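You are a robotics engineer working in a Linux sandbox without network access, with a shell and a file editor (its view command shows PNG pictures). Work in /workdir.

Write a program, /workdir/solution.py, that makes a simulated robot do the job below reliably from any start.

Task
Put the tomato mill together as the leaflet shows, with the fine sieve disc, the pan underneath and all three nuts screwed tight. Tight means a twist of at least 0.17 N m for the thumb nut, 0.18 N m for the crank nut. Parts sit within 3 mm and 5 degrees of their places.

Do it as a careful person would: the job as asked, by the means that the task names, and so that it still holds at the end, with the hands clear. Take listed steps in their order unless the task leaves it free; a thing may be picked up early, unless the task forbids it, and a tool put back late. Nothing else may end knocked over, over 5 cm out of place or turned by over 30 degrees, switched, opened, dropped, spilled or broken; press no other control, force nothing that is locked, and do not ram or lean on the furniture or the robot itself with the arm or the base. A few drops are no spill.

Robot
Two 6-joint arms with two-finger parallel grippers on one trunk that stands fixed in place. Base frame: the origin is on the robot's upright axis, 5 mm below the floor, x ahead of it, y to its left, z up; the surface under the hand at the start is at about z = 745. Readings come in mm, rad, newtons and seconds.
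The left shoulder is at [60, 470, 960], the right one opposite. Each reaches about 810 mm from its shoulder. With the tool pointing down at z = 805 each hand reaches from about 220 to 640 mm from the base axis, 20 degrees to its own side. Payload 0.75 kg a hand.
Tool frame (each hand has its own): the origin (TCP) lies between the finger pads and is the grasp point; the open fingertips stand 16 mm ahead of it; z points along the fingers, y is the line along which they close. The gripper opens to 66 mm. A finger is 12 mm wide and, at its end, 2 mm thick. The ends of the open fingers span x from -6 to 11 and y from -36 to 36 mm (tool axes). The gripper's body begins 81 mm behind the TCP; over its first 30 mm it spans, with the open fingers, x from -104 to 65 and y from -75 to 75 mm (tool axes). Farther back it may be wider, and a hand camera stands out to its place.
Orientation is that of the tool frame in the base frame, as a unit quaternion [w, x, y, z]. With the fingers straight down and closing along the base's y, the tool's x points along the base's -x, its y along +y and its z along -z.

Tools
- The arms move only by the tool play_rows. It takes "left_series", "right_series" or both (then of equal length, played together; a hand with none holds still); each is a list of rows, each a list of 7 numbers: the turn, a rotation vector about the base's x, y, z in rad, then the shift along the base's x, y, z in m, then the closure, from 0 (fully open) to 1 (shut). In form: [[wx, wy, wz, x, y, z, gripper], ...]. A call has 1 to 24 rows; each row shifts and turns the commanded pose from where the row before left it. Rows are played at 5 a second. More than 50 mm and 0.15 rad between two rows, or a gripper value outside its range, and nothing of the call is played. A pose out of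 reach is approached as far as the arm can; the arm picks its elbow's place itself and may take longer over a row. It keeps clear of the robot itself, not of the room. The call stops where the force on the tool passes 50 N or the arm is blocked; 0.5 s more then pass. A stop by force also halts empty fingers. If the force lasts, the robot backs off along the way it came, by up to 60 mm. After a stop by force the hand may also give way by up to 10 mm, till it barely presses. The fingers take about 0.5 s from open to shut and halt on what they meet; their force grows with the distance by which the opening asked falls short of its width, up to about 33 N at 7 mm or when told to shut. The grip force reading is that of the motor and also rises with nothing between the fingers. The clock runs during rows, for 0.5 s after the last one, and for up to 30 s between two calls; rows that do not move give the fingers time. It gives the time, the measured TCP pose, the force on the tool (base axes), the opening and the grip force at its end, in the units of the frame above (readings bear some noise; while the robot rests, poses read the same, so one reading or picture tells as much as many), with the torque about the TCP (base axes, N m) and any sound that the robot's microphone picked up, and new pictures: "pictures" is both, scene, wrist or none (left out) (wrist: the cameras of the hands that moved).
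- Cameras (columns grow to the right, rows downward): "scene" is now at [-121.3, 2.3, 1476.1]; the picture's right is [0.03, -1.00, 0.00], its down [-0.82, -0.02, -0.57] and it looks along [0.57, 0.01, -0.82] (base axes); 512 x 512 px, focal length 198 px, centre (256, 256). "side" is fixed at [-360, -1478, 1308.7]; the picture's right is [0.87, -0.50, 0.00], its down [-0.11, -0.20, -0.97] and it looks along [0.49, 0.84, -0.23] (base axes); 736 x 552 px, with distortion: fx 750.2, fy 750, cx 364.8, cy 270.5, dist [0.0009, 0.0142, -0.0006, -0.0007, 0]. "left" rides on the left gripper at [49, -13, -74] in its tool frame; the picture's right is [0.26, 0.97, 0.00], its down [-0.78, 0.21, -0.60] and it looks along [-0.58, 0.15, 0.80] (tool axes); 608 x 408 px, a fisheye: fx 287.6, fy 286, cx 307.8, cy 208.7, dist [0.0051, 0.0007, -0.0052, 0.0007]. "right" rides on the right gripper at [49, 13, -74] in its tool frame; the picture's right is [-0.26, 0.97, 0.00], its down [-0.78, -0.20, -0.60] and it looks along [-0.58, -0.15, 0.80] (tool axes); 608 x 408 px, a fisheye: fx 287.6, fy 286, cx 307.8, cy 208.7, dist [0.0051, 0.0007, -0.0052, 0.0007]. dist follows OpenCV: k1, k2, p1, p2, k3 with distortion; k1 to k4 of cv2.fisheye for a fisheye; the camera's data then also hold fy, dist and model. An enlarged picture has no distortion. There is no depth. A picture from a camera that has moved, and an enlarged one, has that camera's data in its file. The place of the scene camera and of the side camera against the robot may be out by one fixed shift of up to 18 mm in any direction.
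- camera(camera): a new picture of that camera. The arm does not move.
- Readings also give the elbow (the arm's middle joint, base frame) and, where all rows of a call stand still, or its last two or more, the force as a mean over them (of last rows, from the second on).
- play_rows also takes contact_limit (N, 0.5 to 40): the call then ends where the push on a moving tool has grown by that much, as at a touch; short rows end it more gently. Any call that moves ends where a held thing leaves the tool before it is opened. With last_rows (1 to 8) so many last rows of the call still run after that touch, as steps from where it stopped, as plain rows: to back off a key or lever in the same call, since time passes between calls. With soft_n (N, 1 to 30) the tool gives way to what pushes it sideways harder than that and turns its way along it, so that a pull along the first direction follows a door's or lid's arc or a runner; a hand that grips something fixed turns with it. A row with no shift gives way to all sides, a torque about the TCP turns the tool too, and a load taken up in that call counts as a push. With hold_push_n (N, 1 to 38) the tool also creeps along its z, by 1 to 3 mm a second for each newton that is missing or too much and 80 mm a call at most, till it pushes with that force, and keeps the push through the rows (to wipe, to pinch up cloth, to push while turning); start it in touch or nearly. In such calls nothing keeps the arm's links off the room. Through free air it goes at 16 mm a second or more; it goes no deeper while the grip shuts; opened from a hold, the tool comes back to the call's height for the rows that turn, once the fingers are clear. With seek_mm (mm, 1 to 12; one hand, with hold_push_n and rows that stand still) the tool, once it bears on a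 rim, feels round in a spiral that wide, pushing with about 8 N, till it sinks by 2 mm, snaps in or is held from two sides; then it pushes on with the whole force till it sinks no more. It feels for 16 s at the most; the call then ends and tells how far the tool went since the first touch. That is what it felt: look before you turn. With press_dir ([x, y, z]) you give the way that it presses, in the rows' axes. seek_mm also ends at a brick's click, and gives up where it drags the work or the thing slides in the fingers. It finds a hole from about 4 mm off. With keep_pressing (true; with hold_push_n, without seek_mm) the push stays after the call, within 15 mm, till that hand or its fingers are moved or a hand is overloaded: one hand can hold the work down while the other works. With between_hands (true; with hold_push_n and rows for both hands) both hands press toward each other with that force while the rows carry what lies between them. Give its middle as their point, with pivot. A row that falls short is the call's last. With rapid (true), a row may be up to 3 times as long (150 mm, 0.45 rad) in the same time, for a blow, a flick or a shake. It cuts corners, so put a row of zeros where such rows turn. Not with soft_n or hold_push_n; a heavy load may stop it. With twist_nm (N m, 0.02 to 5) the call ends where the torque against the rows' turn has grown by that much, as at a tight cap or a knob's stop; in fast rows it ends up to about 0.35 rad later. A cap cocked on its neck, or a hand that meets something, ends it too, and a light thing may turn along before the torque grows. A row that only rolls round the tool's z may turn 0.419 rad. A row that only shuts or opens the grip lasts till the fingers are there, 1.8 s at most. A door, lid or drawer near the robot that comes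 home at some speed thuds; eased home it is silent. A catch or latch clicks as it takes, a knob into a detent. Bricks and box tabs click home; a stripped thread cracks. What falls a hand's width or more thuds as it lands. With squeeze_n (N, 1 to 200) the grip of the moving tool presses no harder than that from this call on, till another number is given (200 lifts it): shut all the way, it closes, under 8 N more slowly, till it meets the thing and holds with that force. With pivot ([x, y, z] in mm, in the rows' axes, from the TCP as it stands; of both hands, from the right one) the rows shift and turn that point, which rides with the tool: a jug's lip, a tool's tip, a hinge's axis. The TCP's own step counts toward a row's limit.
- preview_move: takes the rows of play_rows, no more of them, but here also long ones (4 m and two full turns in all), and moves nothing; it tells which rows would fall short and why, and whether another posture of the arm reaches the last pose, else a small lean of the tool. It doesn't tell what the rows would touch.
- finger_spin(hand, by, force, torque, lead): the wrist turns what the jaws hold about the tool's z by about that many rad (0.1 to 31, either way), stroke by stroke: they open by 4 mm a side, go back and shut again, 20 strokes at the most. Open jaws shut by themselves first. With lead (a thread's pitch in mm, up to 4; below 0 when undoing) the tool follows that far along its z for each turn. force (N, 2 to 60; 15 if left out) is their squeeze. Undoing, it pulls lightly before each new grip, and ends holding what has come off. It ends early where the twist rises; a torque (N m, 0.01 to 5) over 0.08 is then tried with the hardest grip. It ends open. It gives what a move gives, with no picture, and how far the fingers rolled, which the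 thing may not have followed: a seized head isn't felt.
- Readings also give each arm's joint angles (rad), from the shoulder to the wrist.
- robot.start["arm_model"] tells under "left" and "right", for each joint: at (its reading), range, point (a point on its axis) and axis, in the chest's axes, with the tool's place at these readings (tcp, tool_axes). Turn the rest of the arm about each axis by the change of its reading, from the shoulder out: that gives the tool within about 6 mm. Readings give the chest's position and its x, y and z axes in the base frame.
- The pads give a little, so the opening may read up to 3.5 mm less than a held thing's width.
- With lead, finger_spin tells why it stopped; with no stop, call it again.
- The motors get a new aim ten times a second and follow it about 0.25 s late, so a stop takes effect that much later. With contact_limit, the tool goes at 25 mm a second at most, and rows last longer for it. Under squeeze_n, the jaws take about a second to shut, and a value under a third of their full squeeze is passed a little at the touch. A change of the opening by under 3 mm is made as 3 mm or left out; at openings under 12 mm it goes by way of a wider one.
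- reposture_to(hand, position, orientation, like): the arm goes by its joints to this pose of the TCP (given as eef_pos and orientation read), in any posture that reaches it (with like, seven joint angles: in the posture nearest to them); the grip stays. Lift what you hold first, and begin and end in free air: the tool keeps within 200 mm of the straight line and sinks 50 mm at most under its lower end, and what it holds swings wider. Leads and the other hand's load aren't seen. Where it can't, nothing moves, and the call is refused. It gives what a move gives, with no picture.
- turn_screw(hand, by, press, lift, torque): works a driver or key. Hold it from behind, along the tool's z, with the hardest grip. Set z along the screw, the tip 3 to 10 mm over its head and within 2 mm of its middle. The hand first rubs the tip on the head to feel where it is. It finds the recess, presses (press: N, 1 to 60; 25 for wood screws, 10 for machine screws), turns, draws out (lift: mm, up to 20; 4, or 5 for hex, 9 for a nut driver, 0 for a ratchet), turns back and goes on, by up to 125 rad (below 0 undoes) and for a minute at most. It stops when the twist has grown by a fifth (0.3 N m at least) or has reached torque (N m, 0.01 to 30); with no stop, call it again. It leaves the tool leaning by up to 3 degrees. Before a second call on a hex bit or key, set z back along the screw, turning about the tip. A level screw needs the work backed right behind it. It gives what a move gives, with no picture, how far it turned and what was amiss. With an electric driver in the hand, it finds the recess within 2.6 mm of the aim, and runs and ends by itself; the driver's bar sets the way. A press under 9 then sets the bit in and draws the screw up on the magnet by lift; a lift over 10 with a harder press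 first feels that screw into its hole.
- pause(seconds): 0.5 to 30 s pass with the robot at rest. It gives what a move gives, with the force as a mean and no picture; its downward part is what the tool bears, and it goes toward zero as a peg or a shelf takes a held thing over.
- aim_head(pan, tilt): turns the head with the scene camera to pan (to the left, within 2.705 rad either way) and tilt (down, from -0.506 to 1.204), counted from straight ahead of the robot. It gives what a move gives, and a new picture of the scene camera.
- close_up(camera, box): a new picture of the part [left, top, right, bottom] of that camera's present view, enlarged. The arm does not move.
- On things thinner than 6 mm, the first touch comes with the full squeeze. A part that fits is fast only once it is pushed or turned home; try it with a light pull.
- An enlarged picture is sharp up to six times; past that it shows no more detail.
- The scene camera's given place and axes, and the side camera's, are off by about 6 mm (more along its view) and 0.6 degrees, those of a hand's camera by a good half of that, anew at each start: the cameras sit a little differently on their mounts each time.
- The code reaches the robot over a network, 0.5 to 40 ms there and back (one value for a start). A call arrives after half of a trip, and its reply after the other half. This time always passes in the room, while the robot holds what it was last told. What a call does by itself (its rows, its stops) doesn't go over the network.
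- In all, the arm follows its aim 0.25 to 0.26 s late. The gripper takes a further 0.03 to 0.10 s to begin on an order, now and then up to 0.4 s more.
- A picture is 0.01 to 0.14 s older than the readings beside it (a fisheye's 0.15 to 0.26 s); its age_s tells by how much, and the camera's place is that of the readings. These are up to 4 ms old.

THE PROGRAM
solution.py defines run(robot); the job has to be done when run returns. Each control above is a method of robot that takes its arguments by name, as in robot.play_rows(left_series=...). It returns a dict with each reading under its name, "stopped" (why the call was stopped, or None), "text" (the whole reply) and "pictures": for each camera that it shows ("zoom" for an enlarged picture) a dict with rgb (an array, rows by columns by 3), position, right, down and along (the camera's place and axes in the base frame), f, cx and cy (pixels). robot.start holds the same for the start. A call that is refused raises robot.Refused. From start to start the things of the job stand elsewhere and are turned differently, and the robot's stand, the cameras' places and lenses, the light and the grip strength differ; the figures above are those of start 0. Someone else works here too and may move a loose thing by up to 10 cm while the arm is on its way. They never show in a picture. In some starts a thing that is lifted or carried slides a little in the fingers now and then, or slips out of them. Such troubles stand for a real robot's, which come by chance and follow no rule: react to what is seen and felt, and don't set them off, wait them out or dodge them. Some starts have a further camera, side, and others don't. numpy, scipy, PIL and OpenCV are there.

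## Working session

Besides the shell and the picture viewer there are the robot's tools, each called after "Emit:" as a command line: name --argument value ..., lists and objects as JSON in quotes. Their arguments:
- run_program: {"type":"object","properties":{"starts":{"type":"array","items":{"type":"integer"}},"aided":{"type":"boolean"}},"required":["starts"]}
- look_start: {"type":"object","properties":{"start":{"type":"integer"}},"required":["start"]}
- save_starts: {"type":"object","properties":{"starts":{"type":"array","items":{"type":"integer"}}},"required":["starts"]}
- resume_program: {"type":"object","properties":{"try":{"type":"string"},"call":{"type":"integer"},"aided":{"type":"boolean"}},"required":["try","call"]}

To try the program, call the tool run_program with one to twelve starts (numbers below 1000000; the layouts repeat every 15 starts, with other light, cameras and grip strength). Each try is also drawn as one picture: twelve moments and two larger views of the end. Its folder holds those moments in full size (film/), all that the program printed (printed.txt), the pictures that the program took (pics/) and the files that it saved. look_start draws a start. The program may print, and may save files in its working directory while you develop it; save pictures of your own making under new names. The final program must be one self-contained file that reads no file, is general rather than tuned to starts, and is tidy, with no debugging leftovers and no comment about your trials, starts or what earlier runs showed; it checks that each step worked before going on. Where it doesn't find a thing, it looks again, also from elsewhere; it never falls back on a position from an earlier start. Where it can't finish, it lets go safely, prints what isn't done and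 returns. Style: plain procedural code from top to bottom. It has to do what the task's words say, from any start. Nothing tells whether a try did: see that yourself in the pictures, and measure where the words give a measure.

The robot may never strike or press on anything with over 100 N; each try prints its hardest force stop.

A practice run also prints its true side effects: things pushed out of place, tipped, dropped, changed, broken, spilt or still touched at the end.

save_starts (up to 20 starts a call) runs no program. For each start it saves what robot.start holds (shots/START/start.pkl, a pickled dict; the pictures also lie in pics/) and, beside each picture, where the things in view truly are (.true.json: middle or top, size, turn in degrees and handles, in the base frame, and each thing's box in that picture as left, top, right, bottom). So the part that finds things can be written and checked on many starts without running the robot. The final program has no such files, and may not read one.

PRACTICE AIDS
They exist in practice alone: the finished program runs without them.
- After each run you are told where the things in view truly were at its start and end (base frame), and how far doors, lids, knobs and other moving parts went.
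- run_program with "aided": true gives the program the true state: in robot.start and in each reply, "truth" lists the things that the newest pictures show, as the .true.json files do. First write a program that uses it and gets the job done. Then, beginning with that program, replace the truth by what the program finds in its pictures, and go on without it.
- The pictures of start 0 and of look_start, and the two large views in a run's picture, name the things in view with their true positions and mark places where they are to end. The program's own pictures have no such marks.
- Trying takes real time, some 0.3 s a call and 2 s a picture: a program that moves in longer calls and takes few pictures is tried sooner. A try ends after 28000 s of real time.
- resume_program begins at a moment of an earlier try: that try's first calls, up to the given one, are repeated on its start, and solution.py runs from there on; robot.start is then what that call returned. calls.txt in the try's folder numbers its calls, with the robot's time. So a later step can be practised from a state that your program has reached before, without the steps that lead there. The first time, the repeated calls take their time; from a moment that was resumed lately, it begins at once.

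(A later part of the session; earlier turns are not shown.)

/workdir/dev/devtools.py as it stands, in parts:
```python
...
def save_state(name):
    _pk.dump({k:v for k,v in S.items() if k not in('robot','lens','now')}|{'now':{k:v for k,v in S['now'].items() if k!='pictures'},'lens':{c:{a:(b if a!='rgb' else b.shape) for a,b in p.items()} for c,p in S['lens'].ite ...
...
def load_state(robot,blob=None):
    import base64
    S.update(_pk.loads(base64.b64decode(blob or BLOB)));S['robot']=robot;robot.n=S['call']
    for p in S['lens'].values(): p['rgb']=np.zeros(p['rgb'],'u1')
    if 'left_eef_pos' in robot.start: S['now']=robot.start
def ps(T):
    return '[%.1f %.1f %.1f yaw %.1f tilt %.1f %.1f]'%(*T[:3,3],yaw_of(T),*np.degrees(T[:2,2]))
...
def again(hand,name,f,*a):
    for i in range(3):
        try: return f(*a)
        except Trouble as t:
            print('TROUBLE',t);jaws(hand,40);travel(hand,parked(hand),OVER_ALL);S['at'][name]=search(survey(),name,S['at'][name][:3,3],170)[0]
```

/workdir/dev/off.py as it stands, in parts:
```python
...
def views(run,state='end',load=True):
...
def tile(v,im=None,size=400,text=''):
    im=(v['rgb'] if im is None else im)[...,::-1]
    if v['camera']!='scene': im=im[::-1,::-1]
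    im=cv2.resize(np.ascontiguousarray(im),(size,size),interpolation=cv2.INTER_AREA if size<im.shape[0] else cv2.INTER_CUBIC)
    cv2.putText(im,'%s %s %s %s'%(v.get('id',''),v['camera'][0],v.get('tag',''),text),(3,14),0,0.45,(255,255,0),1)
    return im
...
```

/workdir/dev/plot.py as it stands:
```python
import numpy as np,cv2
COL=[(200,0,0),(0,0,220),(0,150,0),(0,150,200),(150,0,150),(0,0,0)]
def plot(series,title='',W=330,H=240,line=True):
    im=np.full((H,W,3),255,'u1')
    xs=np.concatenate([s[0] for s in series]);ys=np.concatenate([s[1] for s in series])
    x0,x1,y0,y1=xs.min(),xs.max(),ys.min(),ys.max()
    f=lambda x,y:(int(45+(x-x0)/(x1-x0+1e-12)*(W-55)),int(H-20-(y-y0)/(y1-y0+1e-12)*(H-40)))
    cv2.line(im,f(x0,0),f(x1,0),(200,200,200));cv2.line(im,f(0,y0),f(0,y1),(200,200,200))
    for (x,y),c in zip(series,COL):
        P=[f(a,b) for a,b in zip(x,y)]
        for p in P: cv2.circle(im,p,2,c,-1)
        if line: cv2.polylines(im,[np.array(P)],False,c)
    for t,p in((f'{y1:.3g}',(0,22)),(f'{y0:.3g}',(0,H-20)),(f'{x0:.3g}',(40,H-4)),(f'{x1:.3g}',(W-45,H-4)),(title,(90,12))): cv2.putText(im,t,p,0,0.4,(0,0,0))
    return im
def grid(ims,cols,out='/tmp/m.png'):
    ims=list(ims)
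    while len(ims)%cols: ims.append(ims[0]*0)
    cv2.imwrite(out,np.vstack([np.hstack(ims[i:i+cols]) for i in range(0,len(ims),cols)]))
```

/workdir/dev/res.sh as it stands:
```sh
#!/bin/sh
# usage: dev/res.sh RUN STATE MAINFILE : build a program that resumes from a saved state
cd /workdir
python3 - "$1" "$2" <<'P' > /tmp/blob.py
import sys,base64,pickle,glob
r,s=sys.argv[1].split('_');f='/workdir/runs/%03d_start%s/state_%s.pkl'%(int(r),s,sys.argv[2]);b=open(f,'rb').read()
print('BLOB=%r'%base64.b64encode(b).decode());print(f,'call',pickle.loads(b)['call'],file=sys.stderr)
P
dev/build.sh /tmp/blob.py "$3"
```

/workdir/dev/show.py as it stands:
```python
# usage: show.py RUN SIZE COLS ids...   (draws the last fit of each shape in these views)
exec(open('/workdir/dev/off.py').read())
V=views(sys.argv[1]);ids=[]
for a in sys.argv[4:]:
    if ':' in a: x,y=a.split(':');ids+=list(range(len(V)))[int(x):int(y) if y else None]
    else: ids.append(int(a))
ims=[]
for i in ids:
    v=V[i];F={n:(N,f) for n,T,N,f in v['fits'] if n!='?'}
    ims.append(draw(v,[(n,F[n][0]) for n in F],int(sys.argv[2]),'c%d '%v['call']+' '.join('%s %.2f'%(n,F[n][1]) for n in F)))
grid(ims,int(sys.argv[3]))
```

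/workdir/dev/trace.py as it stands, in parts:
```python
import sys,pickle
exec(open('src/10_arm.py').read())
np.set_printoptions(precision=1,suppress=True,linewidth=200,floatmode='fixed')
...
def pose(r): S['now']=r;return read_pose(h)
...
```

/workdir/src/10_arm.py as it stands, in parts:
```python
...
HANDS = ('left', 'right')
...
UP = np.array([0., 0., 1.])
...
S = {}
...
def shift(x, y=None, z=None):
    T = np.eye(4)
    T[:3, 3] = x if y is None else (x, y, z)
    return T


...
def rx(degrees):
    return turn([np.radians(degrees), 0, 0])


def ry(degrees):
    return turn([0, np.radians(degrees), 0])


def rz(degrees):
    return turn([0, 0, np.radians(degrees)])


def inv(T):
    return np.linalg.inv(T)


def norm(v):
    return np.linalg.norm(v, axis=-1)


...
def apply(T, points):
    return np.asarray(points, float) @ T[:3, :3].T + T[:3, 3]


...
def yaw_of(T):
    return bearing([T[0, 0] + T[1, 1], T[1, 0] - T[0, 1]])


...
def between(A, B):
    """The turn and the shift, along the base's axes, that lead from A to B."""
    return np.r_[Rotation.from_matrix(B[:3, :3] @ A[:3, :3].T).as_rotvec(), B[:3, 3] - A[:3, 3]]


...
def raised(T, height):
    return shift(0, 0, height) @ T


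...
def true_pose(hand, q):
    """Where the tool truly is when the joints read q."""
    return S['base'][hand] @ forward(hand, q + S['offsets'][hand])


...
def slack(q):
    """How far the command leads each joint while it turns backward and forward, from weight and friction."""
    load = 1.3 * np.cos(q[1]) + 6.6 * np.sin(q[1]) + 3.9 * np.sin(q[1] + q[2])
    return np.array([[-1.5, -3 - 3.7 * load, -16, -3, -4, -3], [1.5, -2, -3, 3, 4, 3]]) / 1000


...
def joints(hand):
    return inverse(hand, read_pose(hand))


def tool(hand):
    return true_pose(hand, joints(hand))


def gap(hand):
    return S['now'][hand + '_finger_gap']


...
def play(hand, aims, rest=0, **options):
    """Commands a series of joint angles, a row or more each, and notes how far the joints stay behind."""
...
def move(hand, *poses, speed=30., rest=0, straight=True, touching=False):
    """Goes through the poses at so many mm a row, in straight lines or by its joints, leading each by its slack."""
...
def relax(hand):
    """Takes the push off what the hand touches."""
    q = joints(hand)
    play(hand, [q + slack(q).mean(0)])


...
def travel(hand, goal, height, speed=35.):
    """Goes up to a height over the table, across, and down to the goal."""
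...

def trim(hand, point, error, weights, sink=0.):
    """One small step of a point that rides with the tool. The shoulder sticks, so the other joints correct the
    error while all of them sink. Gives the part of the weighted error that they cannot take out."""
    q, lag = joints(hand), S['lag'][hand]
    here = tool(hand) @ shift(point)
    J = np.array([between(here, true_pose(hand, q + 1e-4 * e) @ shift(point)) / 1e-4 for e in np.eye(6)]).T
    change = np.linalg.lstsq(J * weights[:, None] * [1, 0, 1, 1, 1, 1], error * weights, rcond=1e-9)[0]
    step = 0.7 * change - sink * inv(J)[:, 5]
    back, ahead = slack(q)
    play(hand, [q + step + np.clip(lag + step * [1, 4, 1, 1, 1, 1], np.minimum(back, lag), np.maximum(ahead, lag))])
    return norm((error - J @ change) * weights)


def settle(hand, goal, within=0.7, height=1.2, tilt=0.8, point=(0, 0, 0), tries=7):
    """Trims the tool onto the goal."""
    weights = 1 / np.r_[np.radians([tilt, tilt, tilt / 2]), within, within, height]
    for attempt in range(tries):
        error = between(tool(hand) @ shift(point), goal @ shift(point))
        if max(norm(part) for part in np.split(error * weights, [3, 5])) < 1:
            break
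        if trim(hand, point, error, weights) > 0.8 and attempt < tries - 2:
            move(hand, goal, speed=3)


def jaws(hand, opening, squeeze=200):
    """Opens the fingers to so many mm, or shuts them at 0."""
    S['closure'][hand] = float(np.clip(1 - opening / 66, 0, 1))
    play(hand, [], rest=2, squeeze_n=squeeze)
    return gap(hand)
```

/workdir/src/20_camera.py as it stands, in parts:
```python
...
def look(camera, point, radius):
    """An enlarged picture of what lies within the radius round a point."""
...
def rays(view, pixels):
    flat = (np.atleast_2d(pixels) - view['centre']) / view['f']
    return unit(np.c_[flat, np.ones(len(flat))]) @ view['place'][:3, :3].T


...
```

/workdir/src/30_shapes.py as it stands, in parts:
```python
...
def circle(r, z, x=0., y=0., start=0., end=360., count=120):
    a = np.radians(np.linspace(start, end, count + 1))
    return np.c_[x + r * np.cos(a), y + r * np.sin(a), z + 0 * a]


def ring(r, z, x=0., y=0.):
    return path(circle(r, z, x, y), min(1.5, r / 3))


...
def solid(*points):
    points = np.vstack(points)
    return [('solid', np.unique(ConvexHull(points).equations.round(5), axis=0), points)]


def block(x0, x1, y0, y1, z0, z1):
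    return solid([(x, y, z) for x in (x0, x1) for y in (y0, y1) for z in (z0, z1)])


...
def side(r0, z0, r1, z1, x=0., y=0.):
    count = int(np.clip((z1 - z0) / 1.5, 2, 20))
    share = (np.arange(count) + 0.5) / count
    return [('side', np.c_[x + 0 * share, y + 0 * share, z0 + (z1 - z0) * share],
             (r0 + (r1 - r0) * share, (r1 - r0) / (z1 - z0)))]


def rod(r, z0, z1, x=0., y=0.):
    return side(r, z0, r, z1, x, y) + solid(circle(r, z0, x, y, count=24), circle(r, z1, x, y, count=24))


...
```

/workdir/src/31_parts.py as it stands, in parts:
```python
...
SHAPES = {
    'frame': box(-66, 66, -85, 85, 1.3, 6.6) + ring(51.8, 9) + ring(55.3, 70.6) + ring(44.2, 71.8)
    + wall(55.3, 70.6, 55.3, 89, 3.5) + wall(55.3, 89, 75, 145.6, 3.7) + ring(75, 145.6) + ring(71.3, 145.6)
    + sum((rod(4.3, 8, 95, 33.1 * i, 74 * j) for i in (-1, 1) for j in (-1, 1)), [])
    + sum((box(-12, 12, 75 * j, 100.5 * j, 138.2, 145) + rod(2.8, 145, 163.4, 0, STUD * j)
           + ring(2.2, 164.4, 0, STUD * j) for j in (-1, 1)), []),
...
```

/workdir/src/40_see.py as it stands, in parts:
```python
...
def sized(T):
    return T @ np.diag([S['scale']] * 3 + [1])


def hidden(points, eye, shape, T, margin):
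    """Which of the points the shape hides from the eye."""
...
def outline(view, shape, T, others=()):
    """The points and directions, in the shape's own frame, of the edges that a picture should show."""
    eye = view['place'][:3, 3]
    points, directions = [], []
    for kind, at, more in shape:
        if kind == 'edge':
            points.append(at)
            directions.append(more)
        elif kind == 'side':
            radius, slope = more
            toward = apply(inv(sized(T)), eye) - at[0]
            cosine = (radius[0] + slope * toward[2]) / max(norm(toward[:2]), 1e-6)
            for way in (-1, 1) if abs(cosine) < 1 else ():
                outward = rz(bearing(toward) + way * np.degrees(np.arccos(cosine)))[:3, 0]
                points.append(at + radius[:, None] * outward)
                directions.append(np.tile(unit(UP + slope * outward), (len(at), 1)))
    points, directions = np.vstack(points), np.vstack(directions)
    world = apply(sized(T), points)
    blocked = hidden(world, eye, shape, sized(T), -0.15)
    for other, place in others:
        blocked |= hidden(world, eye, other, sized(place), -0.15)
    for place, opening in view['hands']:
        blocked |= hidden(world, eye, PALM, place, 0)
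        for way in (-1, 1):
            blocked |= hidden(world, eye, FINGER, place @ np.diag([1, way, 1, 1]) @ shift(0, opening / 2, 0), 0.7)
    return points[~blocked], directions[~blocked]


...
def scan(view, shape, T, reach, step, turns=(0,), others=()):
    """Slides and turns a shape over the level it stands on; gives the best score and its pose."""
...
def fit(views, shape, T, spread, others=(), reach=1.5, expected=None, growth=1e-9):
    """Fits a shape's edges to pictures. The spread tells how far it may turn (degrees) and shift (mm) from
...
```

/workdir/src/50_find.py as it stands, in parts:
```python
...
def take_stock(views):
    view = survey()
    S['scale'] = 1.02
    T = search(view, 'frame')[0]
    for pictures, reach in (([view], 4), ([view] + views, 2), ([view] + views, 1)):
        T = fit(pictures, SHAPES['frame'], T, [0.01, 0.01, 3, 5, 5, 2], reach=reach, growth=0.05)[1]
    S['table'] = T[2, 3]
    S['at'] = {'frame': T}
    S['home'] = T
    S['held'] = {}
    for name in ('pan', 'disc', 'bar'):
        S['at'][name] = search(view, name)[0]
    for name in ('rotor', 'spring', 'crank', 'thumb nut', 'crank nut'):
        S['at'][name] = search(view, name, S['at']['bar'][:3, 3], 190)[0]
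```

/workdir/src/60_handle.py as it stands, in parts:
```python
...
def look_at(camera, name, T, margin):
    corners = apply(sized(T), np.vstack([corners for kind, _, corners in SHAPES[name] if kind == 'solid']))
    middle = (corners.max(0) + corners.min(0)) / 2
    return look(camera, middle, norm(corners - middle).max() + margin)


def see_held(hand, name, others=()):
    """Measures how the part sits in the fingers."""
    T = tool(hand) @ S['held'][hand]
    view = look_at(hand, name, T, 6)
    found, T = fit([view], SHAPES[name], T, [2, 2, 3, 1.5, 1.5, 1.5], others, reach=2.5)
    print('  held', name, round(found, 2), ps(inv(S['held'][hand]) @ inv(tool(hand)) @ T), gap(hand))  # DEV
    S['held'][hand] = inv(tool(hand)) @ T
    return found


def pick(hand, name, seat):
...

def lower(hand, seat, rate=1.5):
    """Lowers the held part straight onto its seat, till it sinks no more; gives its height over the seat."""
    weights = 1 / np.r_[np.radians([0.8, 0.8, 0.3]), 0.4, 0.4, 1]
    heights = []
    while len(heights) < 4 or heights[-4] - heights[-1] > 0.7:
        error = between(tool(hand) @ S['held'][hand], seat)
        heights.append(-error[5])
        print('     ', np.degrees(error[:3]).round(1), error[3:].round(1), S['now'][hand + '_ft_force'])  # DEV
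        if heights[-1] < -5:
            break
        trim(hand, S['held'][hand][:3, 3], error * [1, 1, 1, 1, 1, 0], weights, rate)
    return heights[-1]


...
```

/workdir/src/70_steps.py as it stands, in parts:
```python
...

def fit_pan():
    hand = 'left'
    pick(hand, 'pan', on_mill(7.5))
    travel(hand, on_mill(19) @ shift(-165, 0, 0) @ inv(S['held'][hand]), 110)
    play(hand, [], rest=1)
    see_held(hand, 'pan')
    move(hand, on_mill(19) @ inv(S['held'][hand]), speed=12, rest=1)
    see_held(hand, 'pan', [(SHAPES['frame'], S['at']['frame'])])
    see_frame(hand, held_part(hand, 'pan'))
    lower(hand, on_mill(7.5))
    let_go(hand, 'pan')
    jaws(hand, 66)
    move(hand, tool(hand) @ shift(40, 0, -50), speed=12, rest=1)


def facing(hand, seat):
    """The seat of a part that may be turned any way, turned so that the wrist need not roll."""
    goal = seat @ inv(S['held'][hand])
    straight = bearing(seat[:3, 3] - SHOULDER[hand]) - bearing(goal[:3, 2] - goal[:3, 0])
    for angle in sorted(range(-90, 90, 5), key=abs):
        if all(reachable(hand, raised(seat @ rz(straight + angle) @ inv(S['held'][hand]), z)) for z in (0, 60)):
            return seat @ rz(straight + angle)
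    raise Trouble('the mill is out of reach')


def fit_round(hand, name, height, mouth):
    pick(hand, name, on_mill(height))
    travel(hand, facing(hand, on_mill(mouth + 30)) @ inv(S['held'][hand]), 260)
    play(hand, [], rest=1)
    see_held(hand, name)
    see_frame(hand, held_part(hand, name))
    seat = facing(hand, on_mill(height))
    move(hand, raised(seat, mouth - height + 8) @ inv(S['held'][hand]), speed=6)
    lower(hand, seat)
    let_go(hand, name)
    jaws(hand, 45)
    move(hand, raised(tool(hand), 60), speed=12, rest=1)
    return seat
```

View /tmp/m.png

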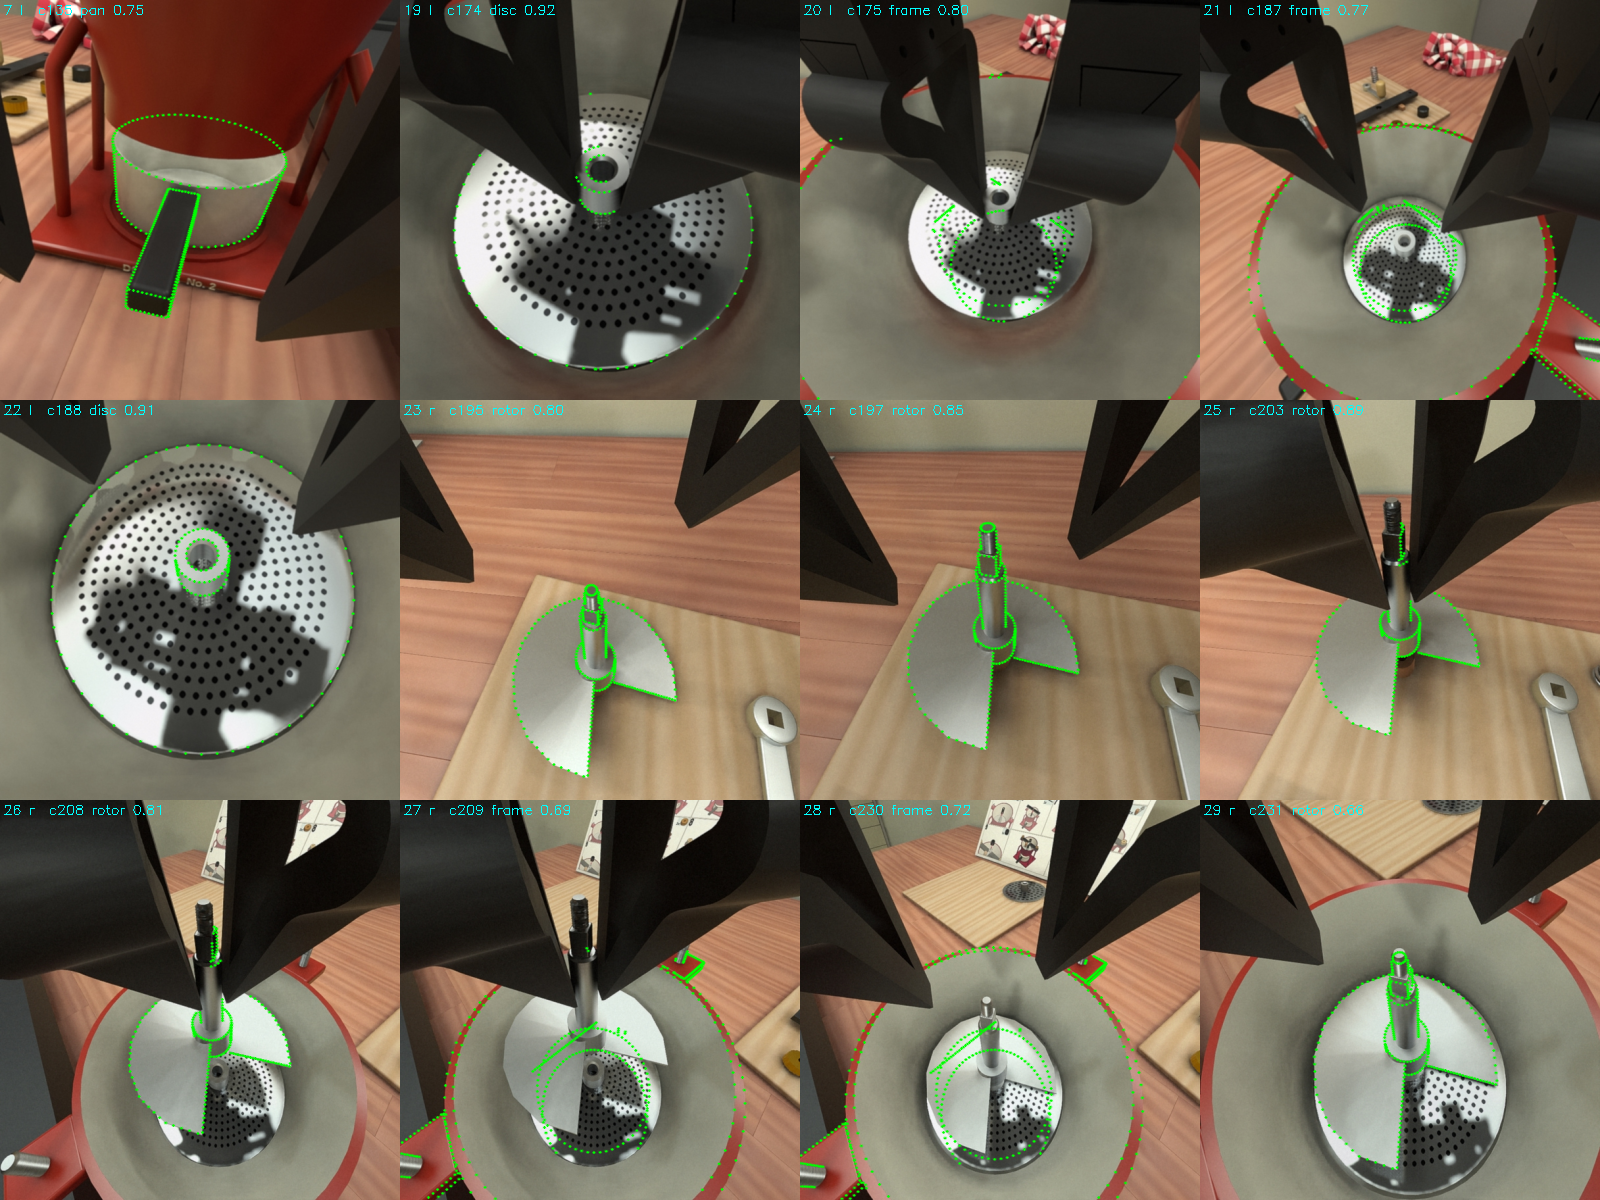

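```bash
cd /workdir && cat > /tmp/a.py <<'E'
exec(open('/workdir/dev/off.py').read())
V=views('16_0')
FINGER = solid([(-3, 0, 16), (6, 0, 16), (-3, 2, 16), (6, 2, 16), (-9, 1, -62), (13, 1, -62),
                (-22, 13, -42), (25, 13, -42), (-22, 38, -42), (25, 38, -42), (-22, 13, -81), (25, 13, -81), (-22, 38, -81), (25, 38, -81)])
PALM = block(-35, 35, -75, 75, -200, -72)
ims=[]
for i in (26,19,21,7,3,29):
    v=V[i]
    px=np.dstack(np.meshgrid(np.arange(0,608,2.),np.arange(0,608,2.))).reshape(-1,2)
    eye=v['place'][:3,3];P=eye+300*rays(v,px)
    place,opening=v['hands'][HANDS.index(v['camera'])]
    b=hidden(P,eye,PALM,place,0)
    for way in (-1,1): b|=hidden(P,eye,FINGER,place @ np.diag([1, way, 1, 1]) @ shift(0, opening / 2, 0), 0.3)
    m=cv2.resize(b.reshape(304,304).astype('u1'),(608,608))
    im=(255*(v['rgb']/255.)**0.6).astype('u1')
    cv2.drawContours(im,cv2.findContours(m,cv2.RETR_LIST,cv2.CHAIN_APPROX_NONE)[0],-1,(0,255,0),1)
    ims.append(tile(v,im,480))
grid(ims,3)
E
python3 /tmp/a.py
```

```text
(no output)
```

View /tmp/m.png

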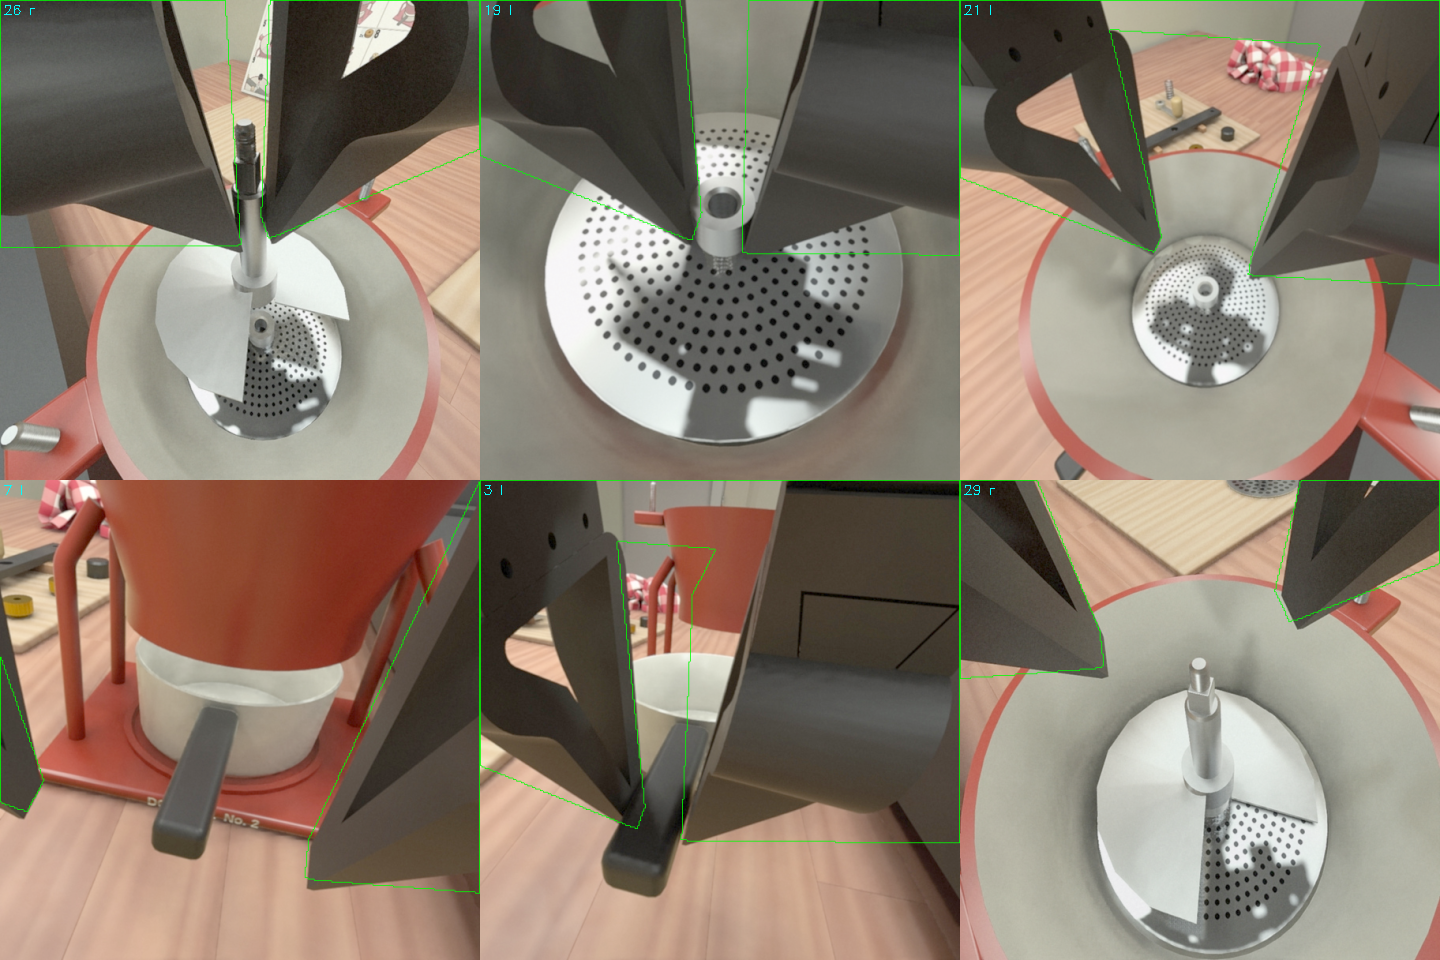

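```bash
cd /workdir && python3 - <<'E'
s=open('src/40_see.py').read()
a=s.index('FINGER =');b=s.index('PALM')
s=s[:a]+'''FINGER = solid([(x, y, 16) for x in (-3, 7.5) for y in (0, 2)], [(-9, 3.5, -62), (13, 3.5, -62)],
               [(x, y, z) for x in (-22, 25) for y in (19, 38) for z in (-45, -81)])
'''+s[b:]
s=s.replace("shift(0, opening / 2, 0), 0.7)","shift(0, opening / 2, 0), 0.3)")
open('src/40_see.py','w').write(s)

s=open('src/31_parts.py').read()
s=s.replace("""16.2),
}""","""16.2),
    'tip': rod(2.8, -10, -1) + ring(2.2, 0),
}""")
open('src/31_parts.py','w').write(s)

s=open('src/10_arm.py').read()
a=s.index('def trim');b=s.index('def settle')
s=s[:a]+'''def jacobian(hand, point):
    here = tool(hand) @ shift(point)
    return np.array([between(here, true_pose(hand, joints(hand) + 1e-4 * e) @ shift(point)) / 1e-4
                     for e in np.eye(6)]).T


def correction(J, error, weights):
    """The change of the joints that takes an error out. The shoulder sticks, so the others make it."""
    return np.linalg.lstsq(J * weights[:, None] * [1, 0, 1, 1, 1, 1], error * weights, rcond=1e-9)[0]


def nudge(hand, change):
    """Turns the joints by a little, keeping any push."""
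    q, lag = joints(hand), S['lag'][hand]
    back, ahead = slack(q)
    lead = np.clip(lag + change * [1, 3, 1, 1, 1, 1], np.minimum(back, lag), np.maximum(ahead, lag))
    play(hand, [q + change + lead])


'''+s[b:]
s=s.replace("""        if trim(hand, point, error, weights) > 0.8 and attempt < tries - 2:
            move(hand, goal, speed=3)
""","""        J = jacobian(hand, point)
        change = correction(J, error, weights)
        if norm((error - J @ change) * weights) > 0.8 and attempt < tries - 2:
            move(hand, goal, speed=3)
        else:
            nudge(hand, 0.7 * change)
""")
open('src/10_arm.py','w').write(s)

s=open('src/60_handle.py').read()
a=s.index('def lower(')
s=s[:a]+'''def lower(hand, seat):
    """Lowers the held part straight onto its seat; where it catches, rubs it round in growing circles.
    Gives its height over the seat."""
    weights = 1 / np.r_[np.radians([0.8, 0.8, 0.3]), 0.4, 0.4, 1]
    point = S['held'][hand][:3, 3]
    lowest, stalls, radius = np.inf, 0, 1.
    while True:
        error = between(tool(hand) @ S['held'][hand], seat)
        height, J = -error[5], jacobian(hand, point)
        print('     ', np.degrees(error[:3]).round(1), error[3:].round(1), S['now'][hand + '_ft_force'], stalls)  # DEV
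        if height < lowest - 0.5:
            if stalls > 2:
                seat, radius = shift(-error[3], -error[4], 0) @ seat, 1.
            lowest, stalls = height, 0
        else:
            stalls += 1
        if height < -3 or (height < 1.2 and stalls > 1) or radius > 6:
            return height
        if stalls > 2:
            radius += 0.5
            aim = joints(hand) + S['lag'][hand]
            ring_of_shifts = circle(radius, 0, count=10)
            play(hand, [aim + correction(J, np.r_[0, 0, 0, offset], weights) for offset in ring_of_shifts] + [aim])
        else:
            sink = -1.4 * inv(J)[:, 5] * ([0, 1, 1, 0, 0, 0] if stalls else 1)
            nudge(hand, sink + 0.7 * correction(J, error * [1, 1, 1, 1, 1, 0], weights))


def on_mill(height, y=0.):
    return S['at']['frame'] @ shift(0, y * S['scale'], height * S['scale'])


def in_the_way(leave_out=None):
    """The mill, the parts that are on it and those in the hands, each with its pose."""
    things = [('frame', on_mill(0))] + [(name, on_mill(0) @ T) for name, T in S['fitted']]
    things += [(S['holding'][hand], tool(hand) @ T) for hand, T in S['held'].items()]
    return [(SHAPES[name], T) for name, T in things if name != leave_out]


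def see_frame(hand):
    """Measures the mill with a hand's camera."""
    T = S['at']['frame']
    found, T = fit([look_at(hand, 'frame', T, 0)], SHAPES['frame'], T, [0.1, 0.1, 2, 3, 3, 0.3], in_the_way('frame'),
                   reach=2.5)
    print('  frame', hand, round(found, 2), ps(T))  # DEV
    S['at']['frame'] = T


def see_tip(hand, T, views):
    """Measures the end of a stud or of the shaft from one more side."""
    views.append(look(hand, T[:3, 3] - 3 * UP, 14))
    score, seen = scan(views[-1], SHAPES['tip'], T, 4, 0.25, (0,), in_the_way('rotor')[1:])
    found, T = fit(views, SHAPES['tip'], seen, [0.01, 0.01, 0.01, 3, 3, 0.7], in_the_way('rotor')[1:], 0.7, T)
    print('  tip', round(score, 2), round(found, 2), ps(inv(on_mill(0)) @ T))  # DEV
    return T


def let_go(hand):
    relax(hand)
    jaws(hand, gap(hand) + 10)
    return tool(hand) @ S['held'].pop(hand)


'''
s=s.replace("""    S['held'][hand] = inv(tool(hand)) @ T
    move(hand, raised""","""    S['held'][hand], S['holding'][hand] = inv(tool(hand)) @ T, name
    move(hand, raised""")
open('src/60_handle.py','w').write(s)

s=open('src/70_steps.py').read()
a=s.index('def fit_pan');b=s.index('def facing');c=s.index('def fit_round')
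s=s[:a]+'''def holding_at(hand, T):
    """The tool's pose when its part is at T."""
    return T @ inv(S['held'][hand])


def leave(hand, name, back=None):
    T = let_go(hand)
    jaws(hand, 50)
    move(hand, raised(tool(hand), 45) if back is None else tool(hand) @ back, speed=12, rest=1)
    see_frame(hand)
    found, T = fit([look_at(hand, name, T, 8)], SHAPES[name], T, [2, 2, 3, 3, 3, 1], in_the_way(), reach=2.5)
    print('  FITTED', name, round(found, 2), ps(inv(on_mill(0)) @ T))  # DEV
    S['fitted'].append((name, inv(on_mill(0)) @ T))


def fit_pan():
    hand = 'left'
    pick(hand, 'pan', on_mill(8.8))
    travel(hand, holding_at(hand, on_mill(19) @ shift(-165, 0, 0)), 110)
    play(hand, [], rest=1)
    see_held(hand, 'pan')
    move(hand, holding_at(hand, on_mill(19)), speed=12, rest=1)
    see_held(hand, 'pan', in_the_way('pan'))
    see_frame(hand)
    lower(hand, on_mill(8.8))
    leave(hand, 'pan', shift(40, 0, -50))


'''+s[b:c]+'''def on_part(name, height):
    """An upright pose on the axis of a part that is already fitted."""
    T = on_mill(0) @ dict(S['fitted'])[name]
    return shift(apply(sized(T), height * UP)) @ rz(yaw_of(T))


def bring(hand, name, T):
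    travel(hand, holding_at(hand, T), 215 + (tool(hand) - tool(hand) @ S['held'][hand])[2, 3])
    play(hand, [], rest=1)
    see_held(hand, name)
    see_frame(hand)


def fit_disc():
    hand = 'left'
    pick(hand, 'disc', on_mill(75.3))
    bring(hand, 'disc', facing(hand, on_mill(105)))
    seat = facing(hand, on_mill(75.3))
    move(hand, holding_at(hand, raised(seat, 12)), speed=6)
    lower(hand, seat)
    leave(hand, 'disc')


def fit_rotor():
    hand = 'right'
    pick(hand, 'rotor', on_part('disc', 3.4))
    bring(hand, 'rotor', facing(hand, on_part('disc', 50)))
    seat = facing(hand, on_part('disc', 3.4))
    move(hand, holding_at(hand, raised(seat, 24)), speed=6)
    lower(hand, seat)
    leave(hand, 'rotor')


def fit_spring():
    hand = 'right'
    pick(hand, 'spring', on_part('rotor', 32.6))
    bring(hand, 'spring', facing(hand, on_part('rotor', 125)))
    tip = facing(hand, see_tip(hand, on_part('rotor', 100), []))
    move(hand, holding_at(hand, raised(tip, 5)), speed=6)
    settle(hand, holding_at(hand, raised(tip, 5)), height=3)
    move(hand, holding_at(hand, facing(hand, on_part('rotor', 88))), speed=4)
    lower(hand, facing(hand, on_part('rotor', 74)))
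    move(hand, holding_at(hand, facing(hand, on_part('rotor', 42))), speed=4)
    lower(hand, facing(hand, on_part('rotor', 32.6)))
    leave(hand, 'spring')


def fit_bar():
    hand = 'right'
    pick(hand, 'bar', on_mill(145.3))
    bring(hand, 'bar', on_mill(205))
    move(hand, holding_at(hand, on_mill(186)), speed=6, rest=1)
    see_frame(hand)
    lower(hand, on_mill(145.3))
    leave(hand, 'bar')


'''
open('src/70_steps.py','w').write(s)
s=open('src/50_find.py').read()
s=s.replace("S['held'] = {}","S.update(held={}, holding={}, fitted=[])")
open('src/50_find.py','w').write(s)
E
cat > dev/e8.py <<'E'
def main(robot):
    load_state(robot);S.update(held={},holding={},fitted=[('pan',shift(1.8,-.5,9)),('disc',shift(.4,.2,75.3)),('rotor',shift(-1.2,1.5,78.7)@rx(.6)@ry(.5)@rz(125.1))])
    again('right','spring',fit_spring);save_state('spring')
    again('right','bar',fit_bar);save_state('bar')
E
dev/res.sh 16_0 rotor dev/e8.py
```

```text
/workdir/runs/016_start0/state_rotor.pkl call 231
```

Emit:
resume_program --try "016_start0" --call 231 --aided true

```text
start 0: the program ran to its end; ended at 449 s after 140 calls; force stops 0; side effects: none; picture: runs/017_start0/film.png
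truly, at the start (base frame, mm): mill frame middle [499.0, 21.0, 828.0], turned -89.0 degrees; catch pan middle [554.0, 367.0, 778.0], turned -89.0 degrees; fine sieve disc middle [475.0, 216.0, 765.0], turned -89.0 degrees; paddle rotor middle [616.0, -200.0, 809.0], turned -99.0 degrees; coil spring middle [619.0, -335.0, 771.0], turned -99.0 degrees; cross bar middle [510.0, -236.0, 768.0], turned -99.0 degrees; crank middle [578.0, -290.0, 774.0], turned -99.0 degrees; thumb nut middle [460.0, -156.0, 761.0], turned -99.0 degrees; thumb nut middle [449.0, -222.0, 761.0], turned -99.0 degrees; crank nut middle [438.0, -292.0, 763.0], turned -99.0 degrees; crank board middle [542.0, -241.0, 758.0], turned -99.0 degrees
truly, at the end (base frame, mm): mill frame middle [279.0, -38.0, 828.0], turned 178.0 degrees; catch pan middle [281.0, -2.0, 776.0], turned 177.0 degrees; fine sieve disc middle [279.0, -37.0, 829.0], turned -135.0 degrees; paddle rotor middle [279.0, -38.0, 875.0], turned -54.0 degrees; coil spring middle [272.0, -57.0, 840.0], turned 71.0 degrees; cross bar middle [280.0, -37.0, 895.0], turned 178.0 degrees; crank middle [578.0, -290.0, 774.0], turned -99.0 degrees; thumb nut middle [460.0, -156.0, 761.0], turned -99.0 degrees; thumb nut middle [449.0, -222.0, 761.0], turned -99.0 degrees; crank nut middle [439.0, -292.0, 763.0], turned -99.0 degrees; crank board middle [542.0, -241.0, 758.0], turned -99.0 degrees; pan board middle [541.0, 292.0, 750.0], turned -89.0 degrees
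8  3.6 -4.2] [-4.2, -9.3, 21.6] 4
      [-1.   0.4  0.2] [-2.1 -3.9 -4.6] [0.9, 1.4, 26.6] 0
      [-0.4  0.1  0.1] [-1.1 -1.6 -3.6] [2.7, 5.2, 27.0] 1
      [ 0.4 -0.  -0.1] [0.  1.8 0.3] [0.2, 0.0, 19.4] 0
      [ 2.7 -1.2 -0.3] [ 3.2  6.4 21.1] [-0.7, -1.4, 2.9] 0
      [ 1.1 -0.6 -0.1] [ 2.2  3.2 -2.5] [-0.5, -3.3, 4.1] 0
      [ 0.5 -0.2 -0.2] [1.7 1.3 0.7] [-0.5, -1.0, 5.8] 0
      [ 0.4 -0.2 -0.2] [0.9 0.3 4.1] [-1.6, -1.7, 6.4] 0
  frame right 0.88 [279.5 -36.7 745.3 yaw -92.5 tilt 0.2 -0.1]
  FITTED spring 0.27 [0.8 -1.6 107.1 yaw 143.7 tilt -2.0 2.0]
  see bar 0.91 0.98 [510.0 -236.5 764.6 yaw -9.0 tilt 0.0 0.1]
  see bar 0.98 [509.9 -236.3 764.4 yaw -9.0 tilt 0.0 0.2] [ 0.471  0.78   1.331  0.009  1.054 -0.949]
TROUBLE the right arm stopped: stopped in row 6 (right hand): the held thing left the tool; the commanded pose is now the measured one
  see bar 0.9 0.98 [508.9 -237.6 764.5 yaw -9.4 tilt 0.0 0.1]
  see bar 0.98 [509.2 -237.6 764.4 yaw -9.4 tilt 0.0 0.2] [ 0.469  0.776  1.339  0.009  1.05  -0.943]
  held bar 0.99 [0.3 0.7 -0.2 yaw -0.1 tilt 0.2 -0.2] 24.4
  held bar 0.97 [-0.3 -0.2 -0.0 yaw -0.0 tilt 0.2 -0.0] 24.4
  frame right 0.96 [279.2 -36.9 745.3 yaw -92.4 tilt 0.2 -0.1]
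  frame right 0.95 [279.2 -36.8 745.2 yaw -92.4 tilt 0.2 -0.1]
      [-0.2  0.2  0.1] [ -0.5  -0.  -39.6] [0.6, 0.7, 2.3] 0
      [-0.1  0.1 -0.2] [ -0.    1.  -36.4] [-2.2, -4.6, -0.4] 0
      [-0.2  0.2 -0.3] [ -0.1  -0.2 -35.2] [0.6, 1.2, 2.5] 0
      [-0.1  0.   0. ] [  0.2  -0.3 -32.4] [-0.8, -3.1, 1.7] 0
      [-0.1  0.   0. ] [  0.5   0.4 -29.5] [0.6, 1.1, 2.8] 0
      [-0.1  0.   0. ] [  0.   -0.3 -27. ] [0.5, 0.8, 2.6] 0
      [-0.   0.1  0. ] [  0.1   0.  -23.7] [0.5, -0.1, 2.4] 0
      [-0.   0.1  0. ] [  0.3   0.4 -21.6] [1.2, 1.5, 2.0] 0
      [-0.  0.  0.] [ -0.1   0.1 -19.1] [-0.1, -0.2, 2.5] 0
      [-0.1  0.1  0. ] [  0.1   0.3 -16.1] [0.1, 1.2, 1.9] 0
      [-0.  0.  0.] [ -0.   -0.1 -14.3] [-0.6, 1.1, 3.0] 0
      [ 0.1 -0.1 -0. ] [  0.5   0.4 -10.6] [-1.3, -1.8, 1.2] 0
      [ 0.2 -0.2  0.1] [ 0.4  0.1 -9. ] [-0.2, 0.2, 2.2] 0
      [ 0.2 -0.2 -0. ] [ 0.1  0.2 -5.4] [-0.4, 0.5, 1.9] 0
      [ 0.2 -0.1  0.1] [ 0.1  0.6 -3.1] [1.2, 2.2, 2.8] 0
      [ 0.2 -0.   0.1] [-0.4  0.3 -1.1] [0.0, 0.3, 4.1] 0
      [-0.   0.1 -0.1] [-0.7 -0.3 -0.8] [2.2, 4.8, 7.6] 0
      [-0.   0.1 -0.1] [-0.7 -0.3 -0.8] [1.7, 3.5, 9.9] 1
  frame right 0.63 [279.1 -36.9 745.2 yaw -91.8 tilt 0.1 -0.1]
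  FITTED bar 0.89 [-0.7 1.4 146.1 yaw -0.6 tilt -0.1 0.4]
real 169 cpu 3
```

```bash
cd /workdir && head -42 runs/017_start0/printed.txt; python3 dev/show.py 17_0 400 4 0:8
```

```text
  see spring 0.79 0.75 [620.1 -336.0 749.2 yaw -0.0 tilt -0.0 -0.0]
  see spring 0.87 [620.9 -336.2 747.6 yaw -0.0 tilt -0.0 -0.0] [0.228 1.057 0.768 0.012 1.337 0.046]
  held spring 0.84 [1.8 -0.7 0.7 yaw -0.0 tilt -3.3 0.2] 16.0
  held spring 0.95 [-0.2 -0.3 -0.0 yaw -0.0 tilt 0.1 0.4] 16.0
  frame right 0.81 [279.6 -37.0 745.2 yaw -92.6 tilt 0.2 -0.1]
  tip 0.49 0.78 [1.0 -2.0 178.6 yaw 125.1 tilt -0.1 -0.2]
      [-0.9  0.4  0.2] [ -0.7  -2.5 -21.7] [0.4, -0.2, 15.6] 0
      [-1.   0.4  0.3] [ -1.1  -2.5 -21.6] [2.9, 6.8, 16.6] 0
      [-0.7  0.3 -0.1] [  0.6   0.1 -21.5] [3.1, 6.1, 15.8] 1
      [-0.7  0.3 -0.2] [  1.4   0.7 -21. ] [3.3, 6.8, 20.1] 2
      [-0.8  0.4 -0.2] [  1.3   0.6 -20.9] [-0.4, 1.2, 20.5] 0
      [-1.1  0.7 -0.1] [  0.4  -0.2 -21.3] [0.9, 2.0, 22.5] 1
      [-0.9  0.6 -0. ] [ -0.4   0.3 -20.3] [-3.4, -4.5, 18.0] 2
      [-1.2  0.6  0.1] [ -1.2  -0.2 -20.1] [1.1, 3.2, 22.9] 0
      [-0.9  0.4  0.2] [  0.1   0.7 -17.5] [2.2, 4.2, 21.8] 1
      [-0.7  0.3  0.2] [ -1.    0.2 -12. ] [2.9, 3.9, 17.7] 0
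      [-0.7  0.5  0.1] [ -1.1   0.  -11. ] [2.9, 3.9, 18.6] 0
      [-1.   0.4 -0.2] [-0.6 -1.5 -9.8] [3.5, 4.8, 16.2] 0
      [-0.6  0.3 -0.1] [ 0.2  1.1 -5.5] [-0.2, -0.1, 15.2] 0
      [-0.3  0.2 -0.1] [ 0.9  1.8 -5.5] [-1.3, -2.6, 17.0] 0
      [-0.8  0.4 -0.1] [-0.2  0.1 -5.4] [0.9, 2.6, 21.3] 1
      [-1.   0.6 -0.1] [-0.3 -0.3 -5.5] [3.0, 5.7, 22.4] 2
      [-0.9  0.5  0.1] [ 0.5  0.  -5.5] [1.9, 2.2, 22.8] 3
      [-1.2  0.6  0.4] [ 0.2 -1.  -5.4] [0.2, 0.4, 20.7] 4
      [-1.   0.4  0.1] [ 0.5 -0.6 -5.4] [-0.6, -2.5, 19.5] 5
      [-1.1  0.5  0.3] [ 0.  -0.8 -5.4] [-2.5, -4.8, 19.1] 6
      [-0.9  0.5  0.3] [ 0.2 -0.2 -5.4] [-1.7, -2.3, 18.1] 7
      [-0.9  0.4  0.4] [ 0.   0.4 -5.2] [1.7, 0.3, 20.9] 8
      [-1.1  0.6  0.6] [-0.8 -0.2 -5.4] [-0.7, -1.8, 19.0] 9
      [-0.8  0.4  0.5] [-0.6  0.7 -4.9] [0.4, 0.0, 21.6] 10
      [-1.1  0.6  0.5] [-0.8 -1.8 -5.1] [3.2, 5.4, 23.8] 0
      [-0.9  0.5 -0.2] [ 0.5 -0.5 -5.1] [0.6, 0.2, 19.4] 1
      [-0.7  0.3 -0.2] [ 1.   0.3 -4.9] [3.4, 5.7, 24.8] 2
      [-0.6  0.3  0.1] [ 1.3  1.3 -4.7] [0.0, -0.5, 22.2] 3
      [ 0.  -0.  -0.1] [ 2.8  3.6 -4.2] [-4.2, -9.3, 21.6] 4
      [-1.   0.4  0.2] [-2.1 -3.9 -4.6] [0.9, 1.4, 26.6] 0
      [-0.4  0.1  0.1] [-1.1 -1.6 -3.6] [2.7, 5.2, 27.0] 1
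      [ 0.4 -0.  -0.1] [0.  1.8 0.3] [0.2, 0.0, 19.4] 0
      [ 2.7 -1.2 -0.3] [ 3.2  6.4 21.1] [-0.7, -1.4, 2.9] 0
      [ 1.1 -0.6 -0.1] [ 2.2  3.2 -2.5] [-0.5, -3.3, 4.1] 0
      [ 0.5 -0.2 -0.2] [1.7 1.3 0.7] [-0.5, -1.0, 5.8] 0
      [ 0.4 -0.2 -0.2] [0.9 0.3 4.1] [-1.6, -1.7, 6.4] 0
```

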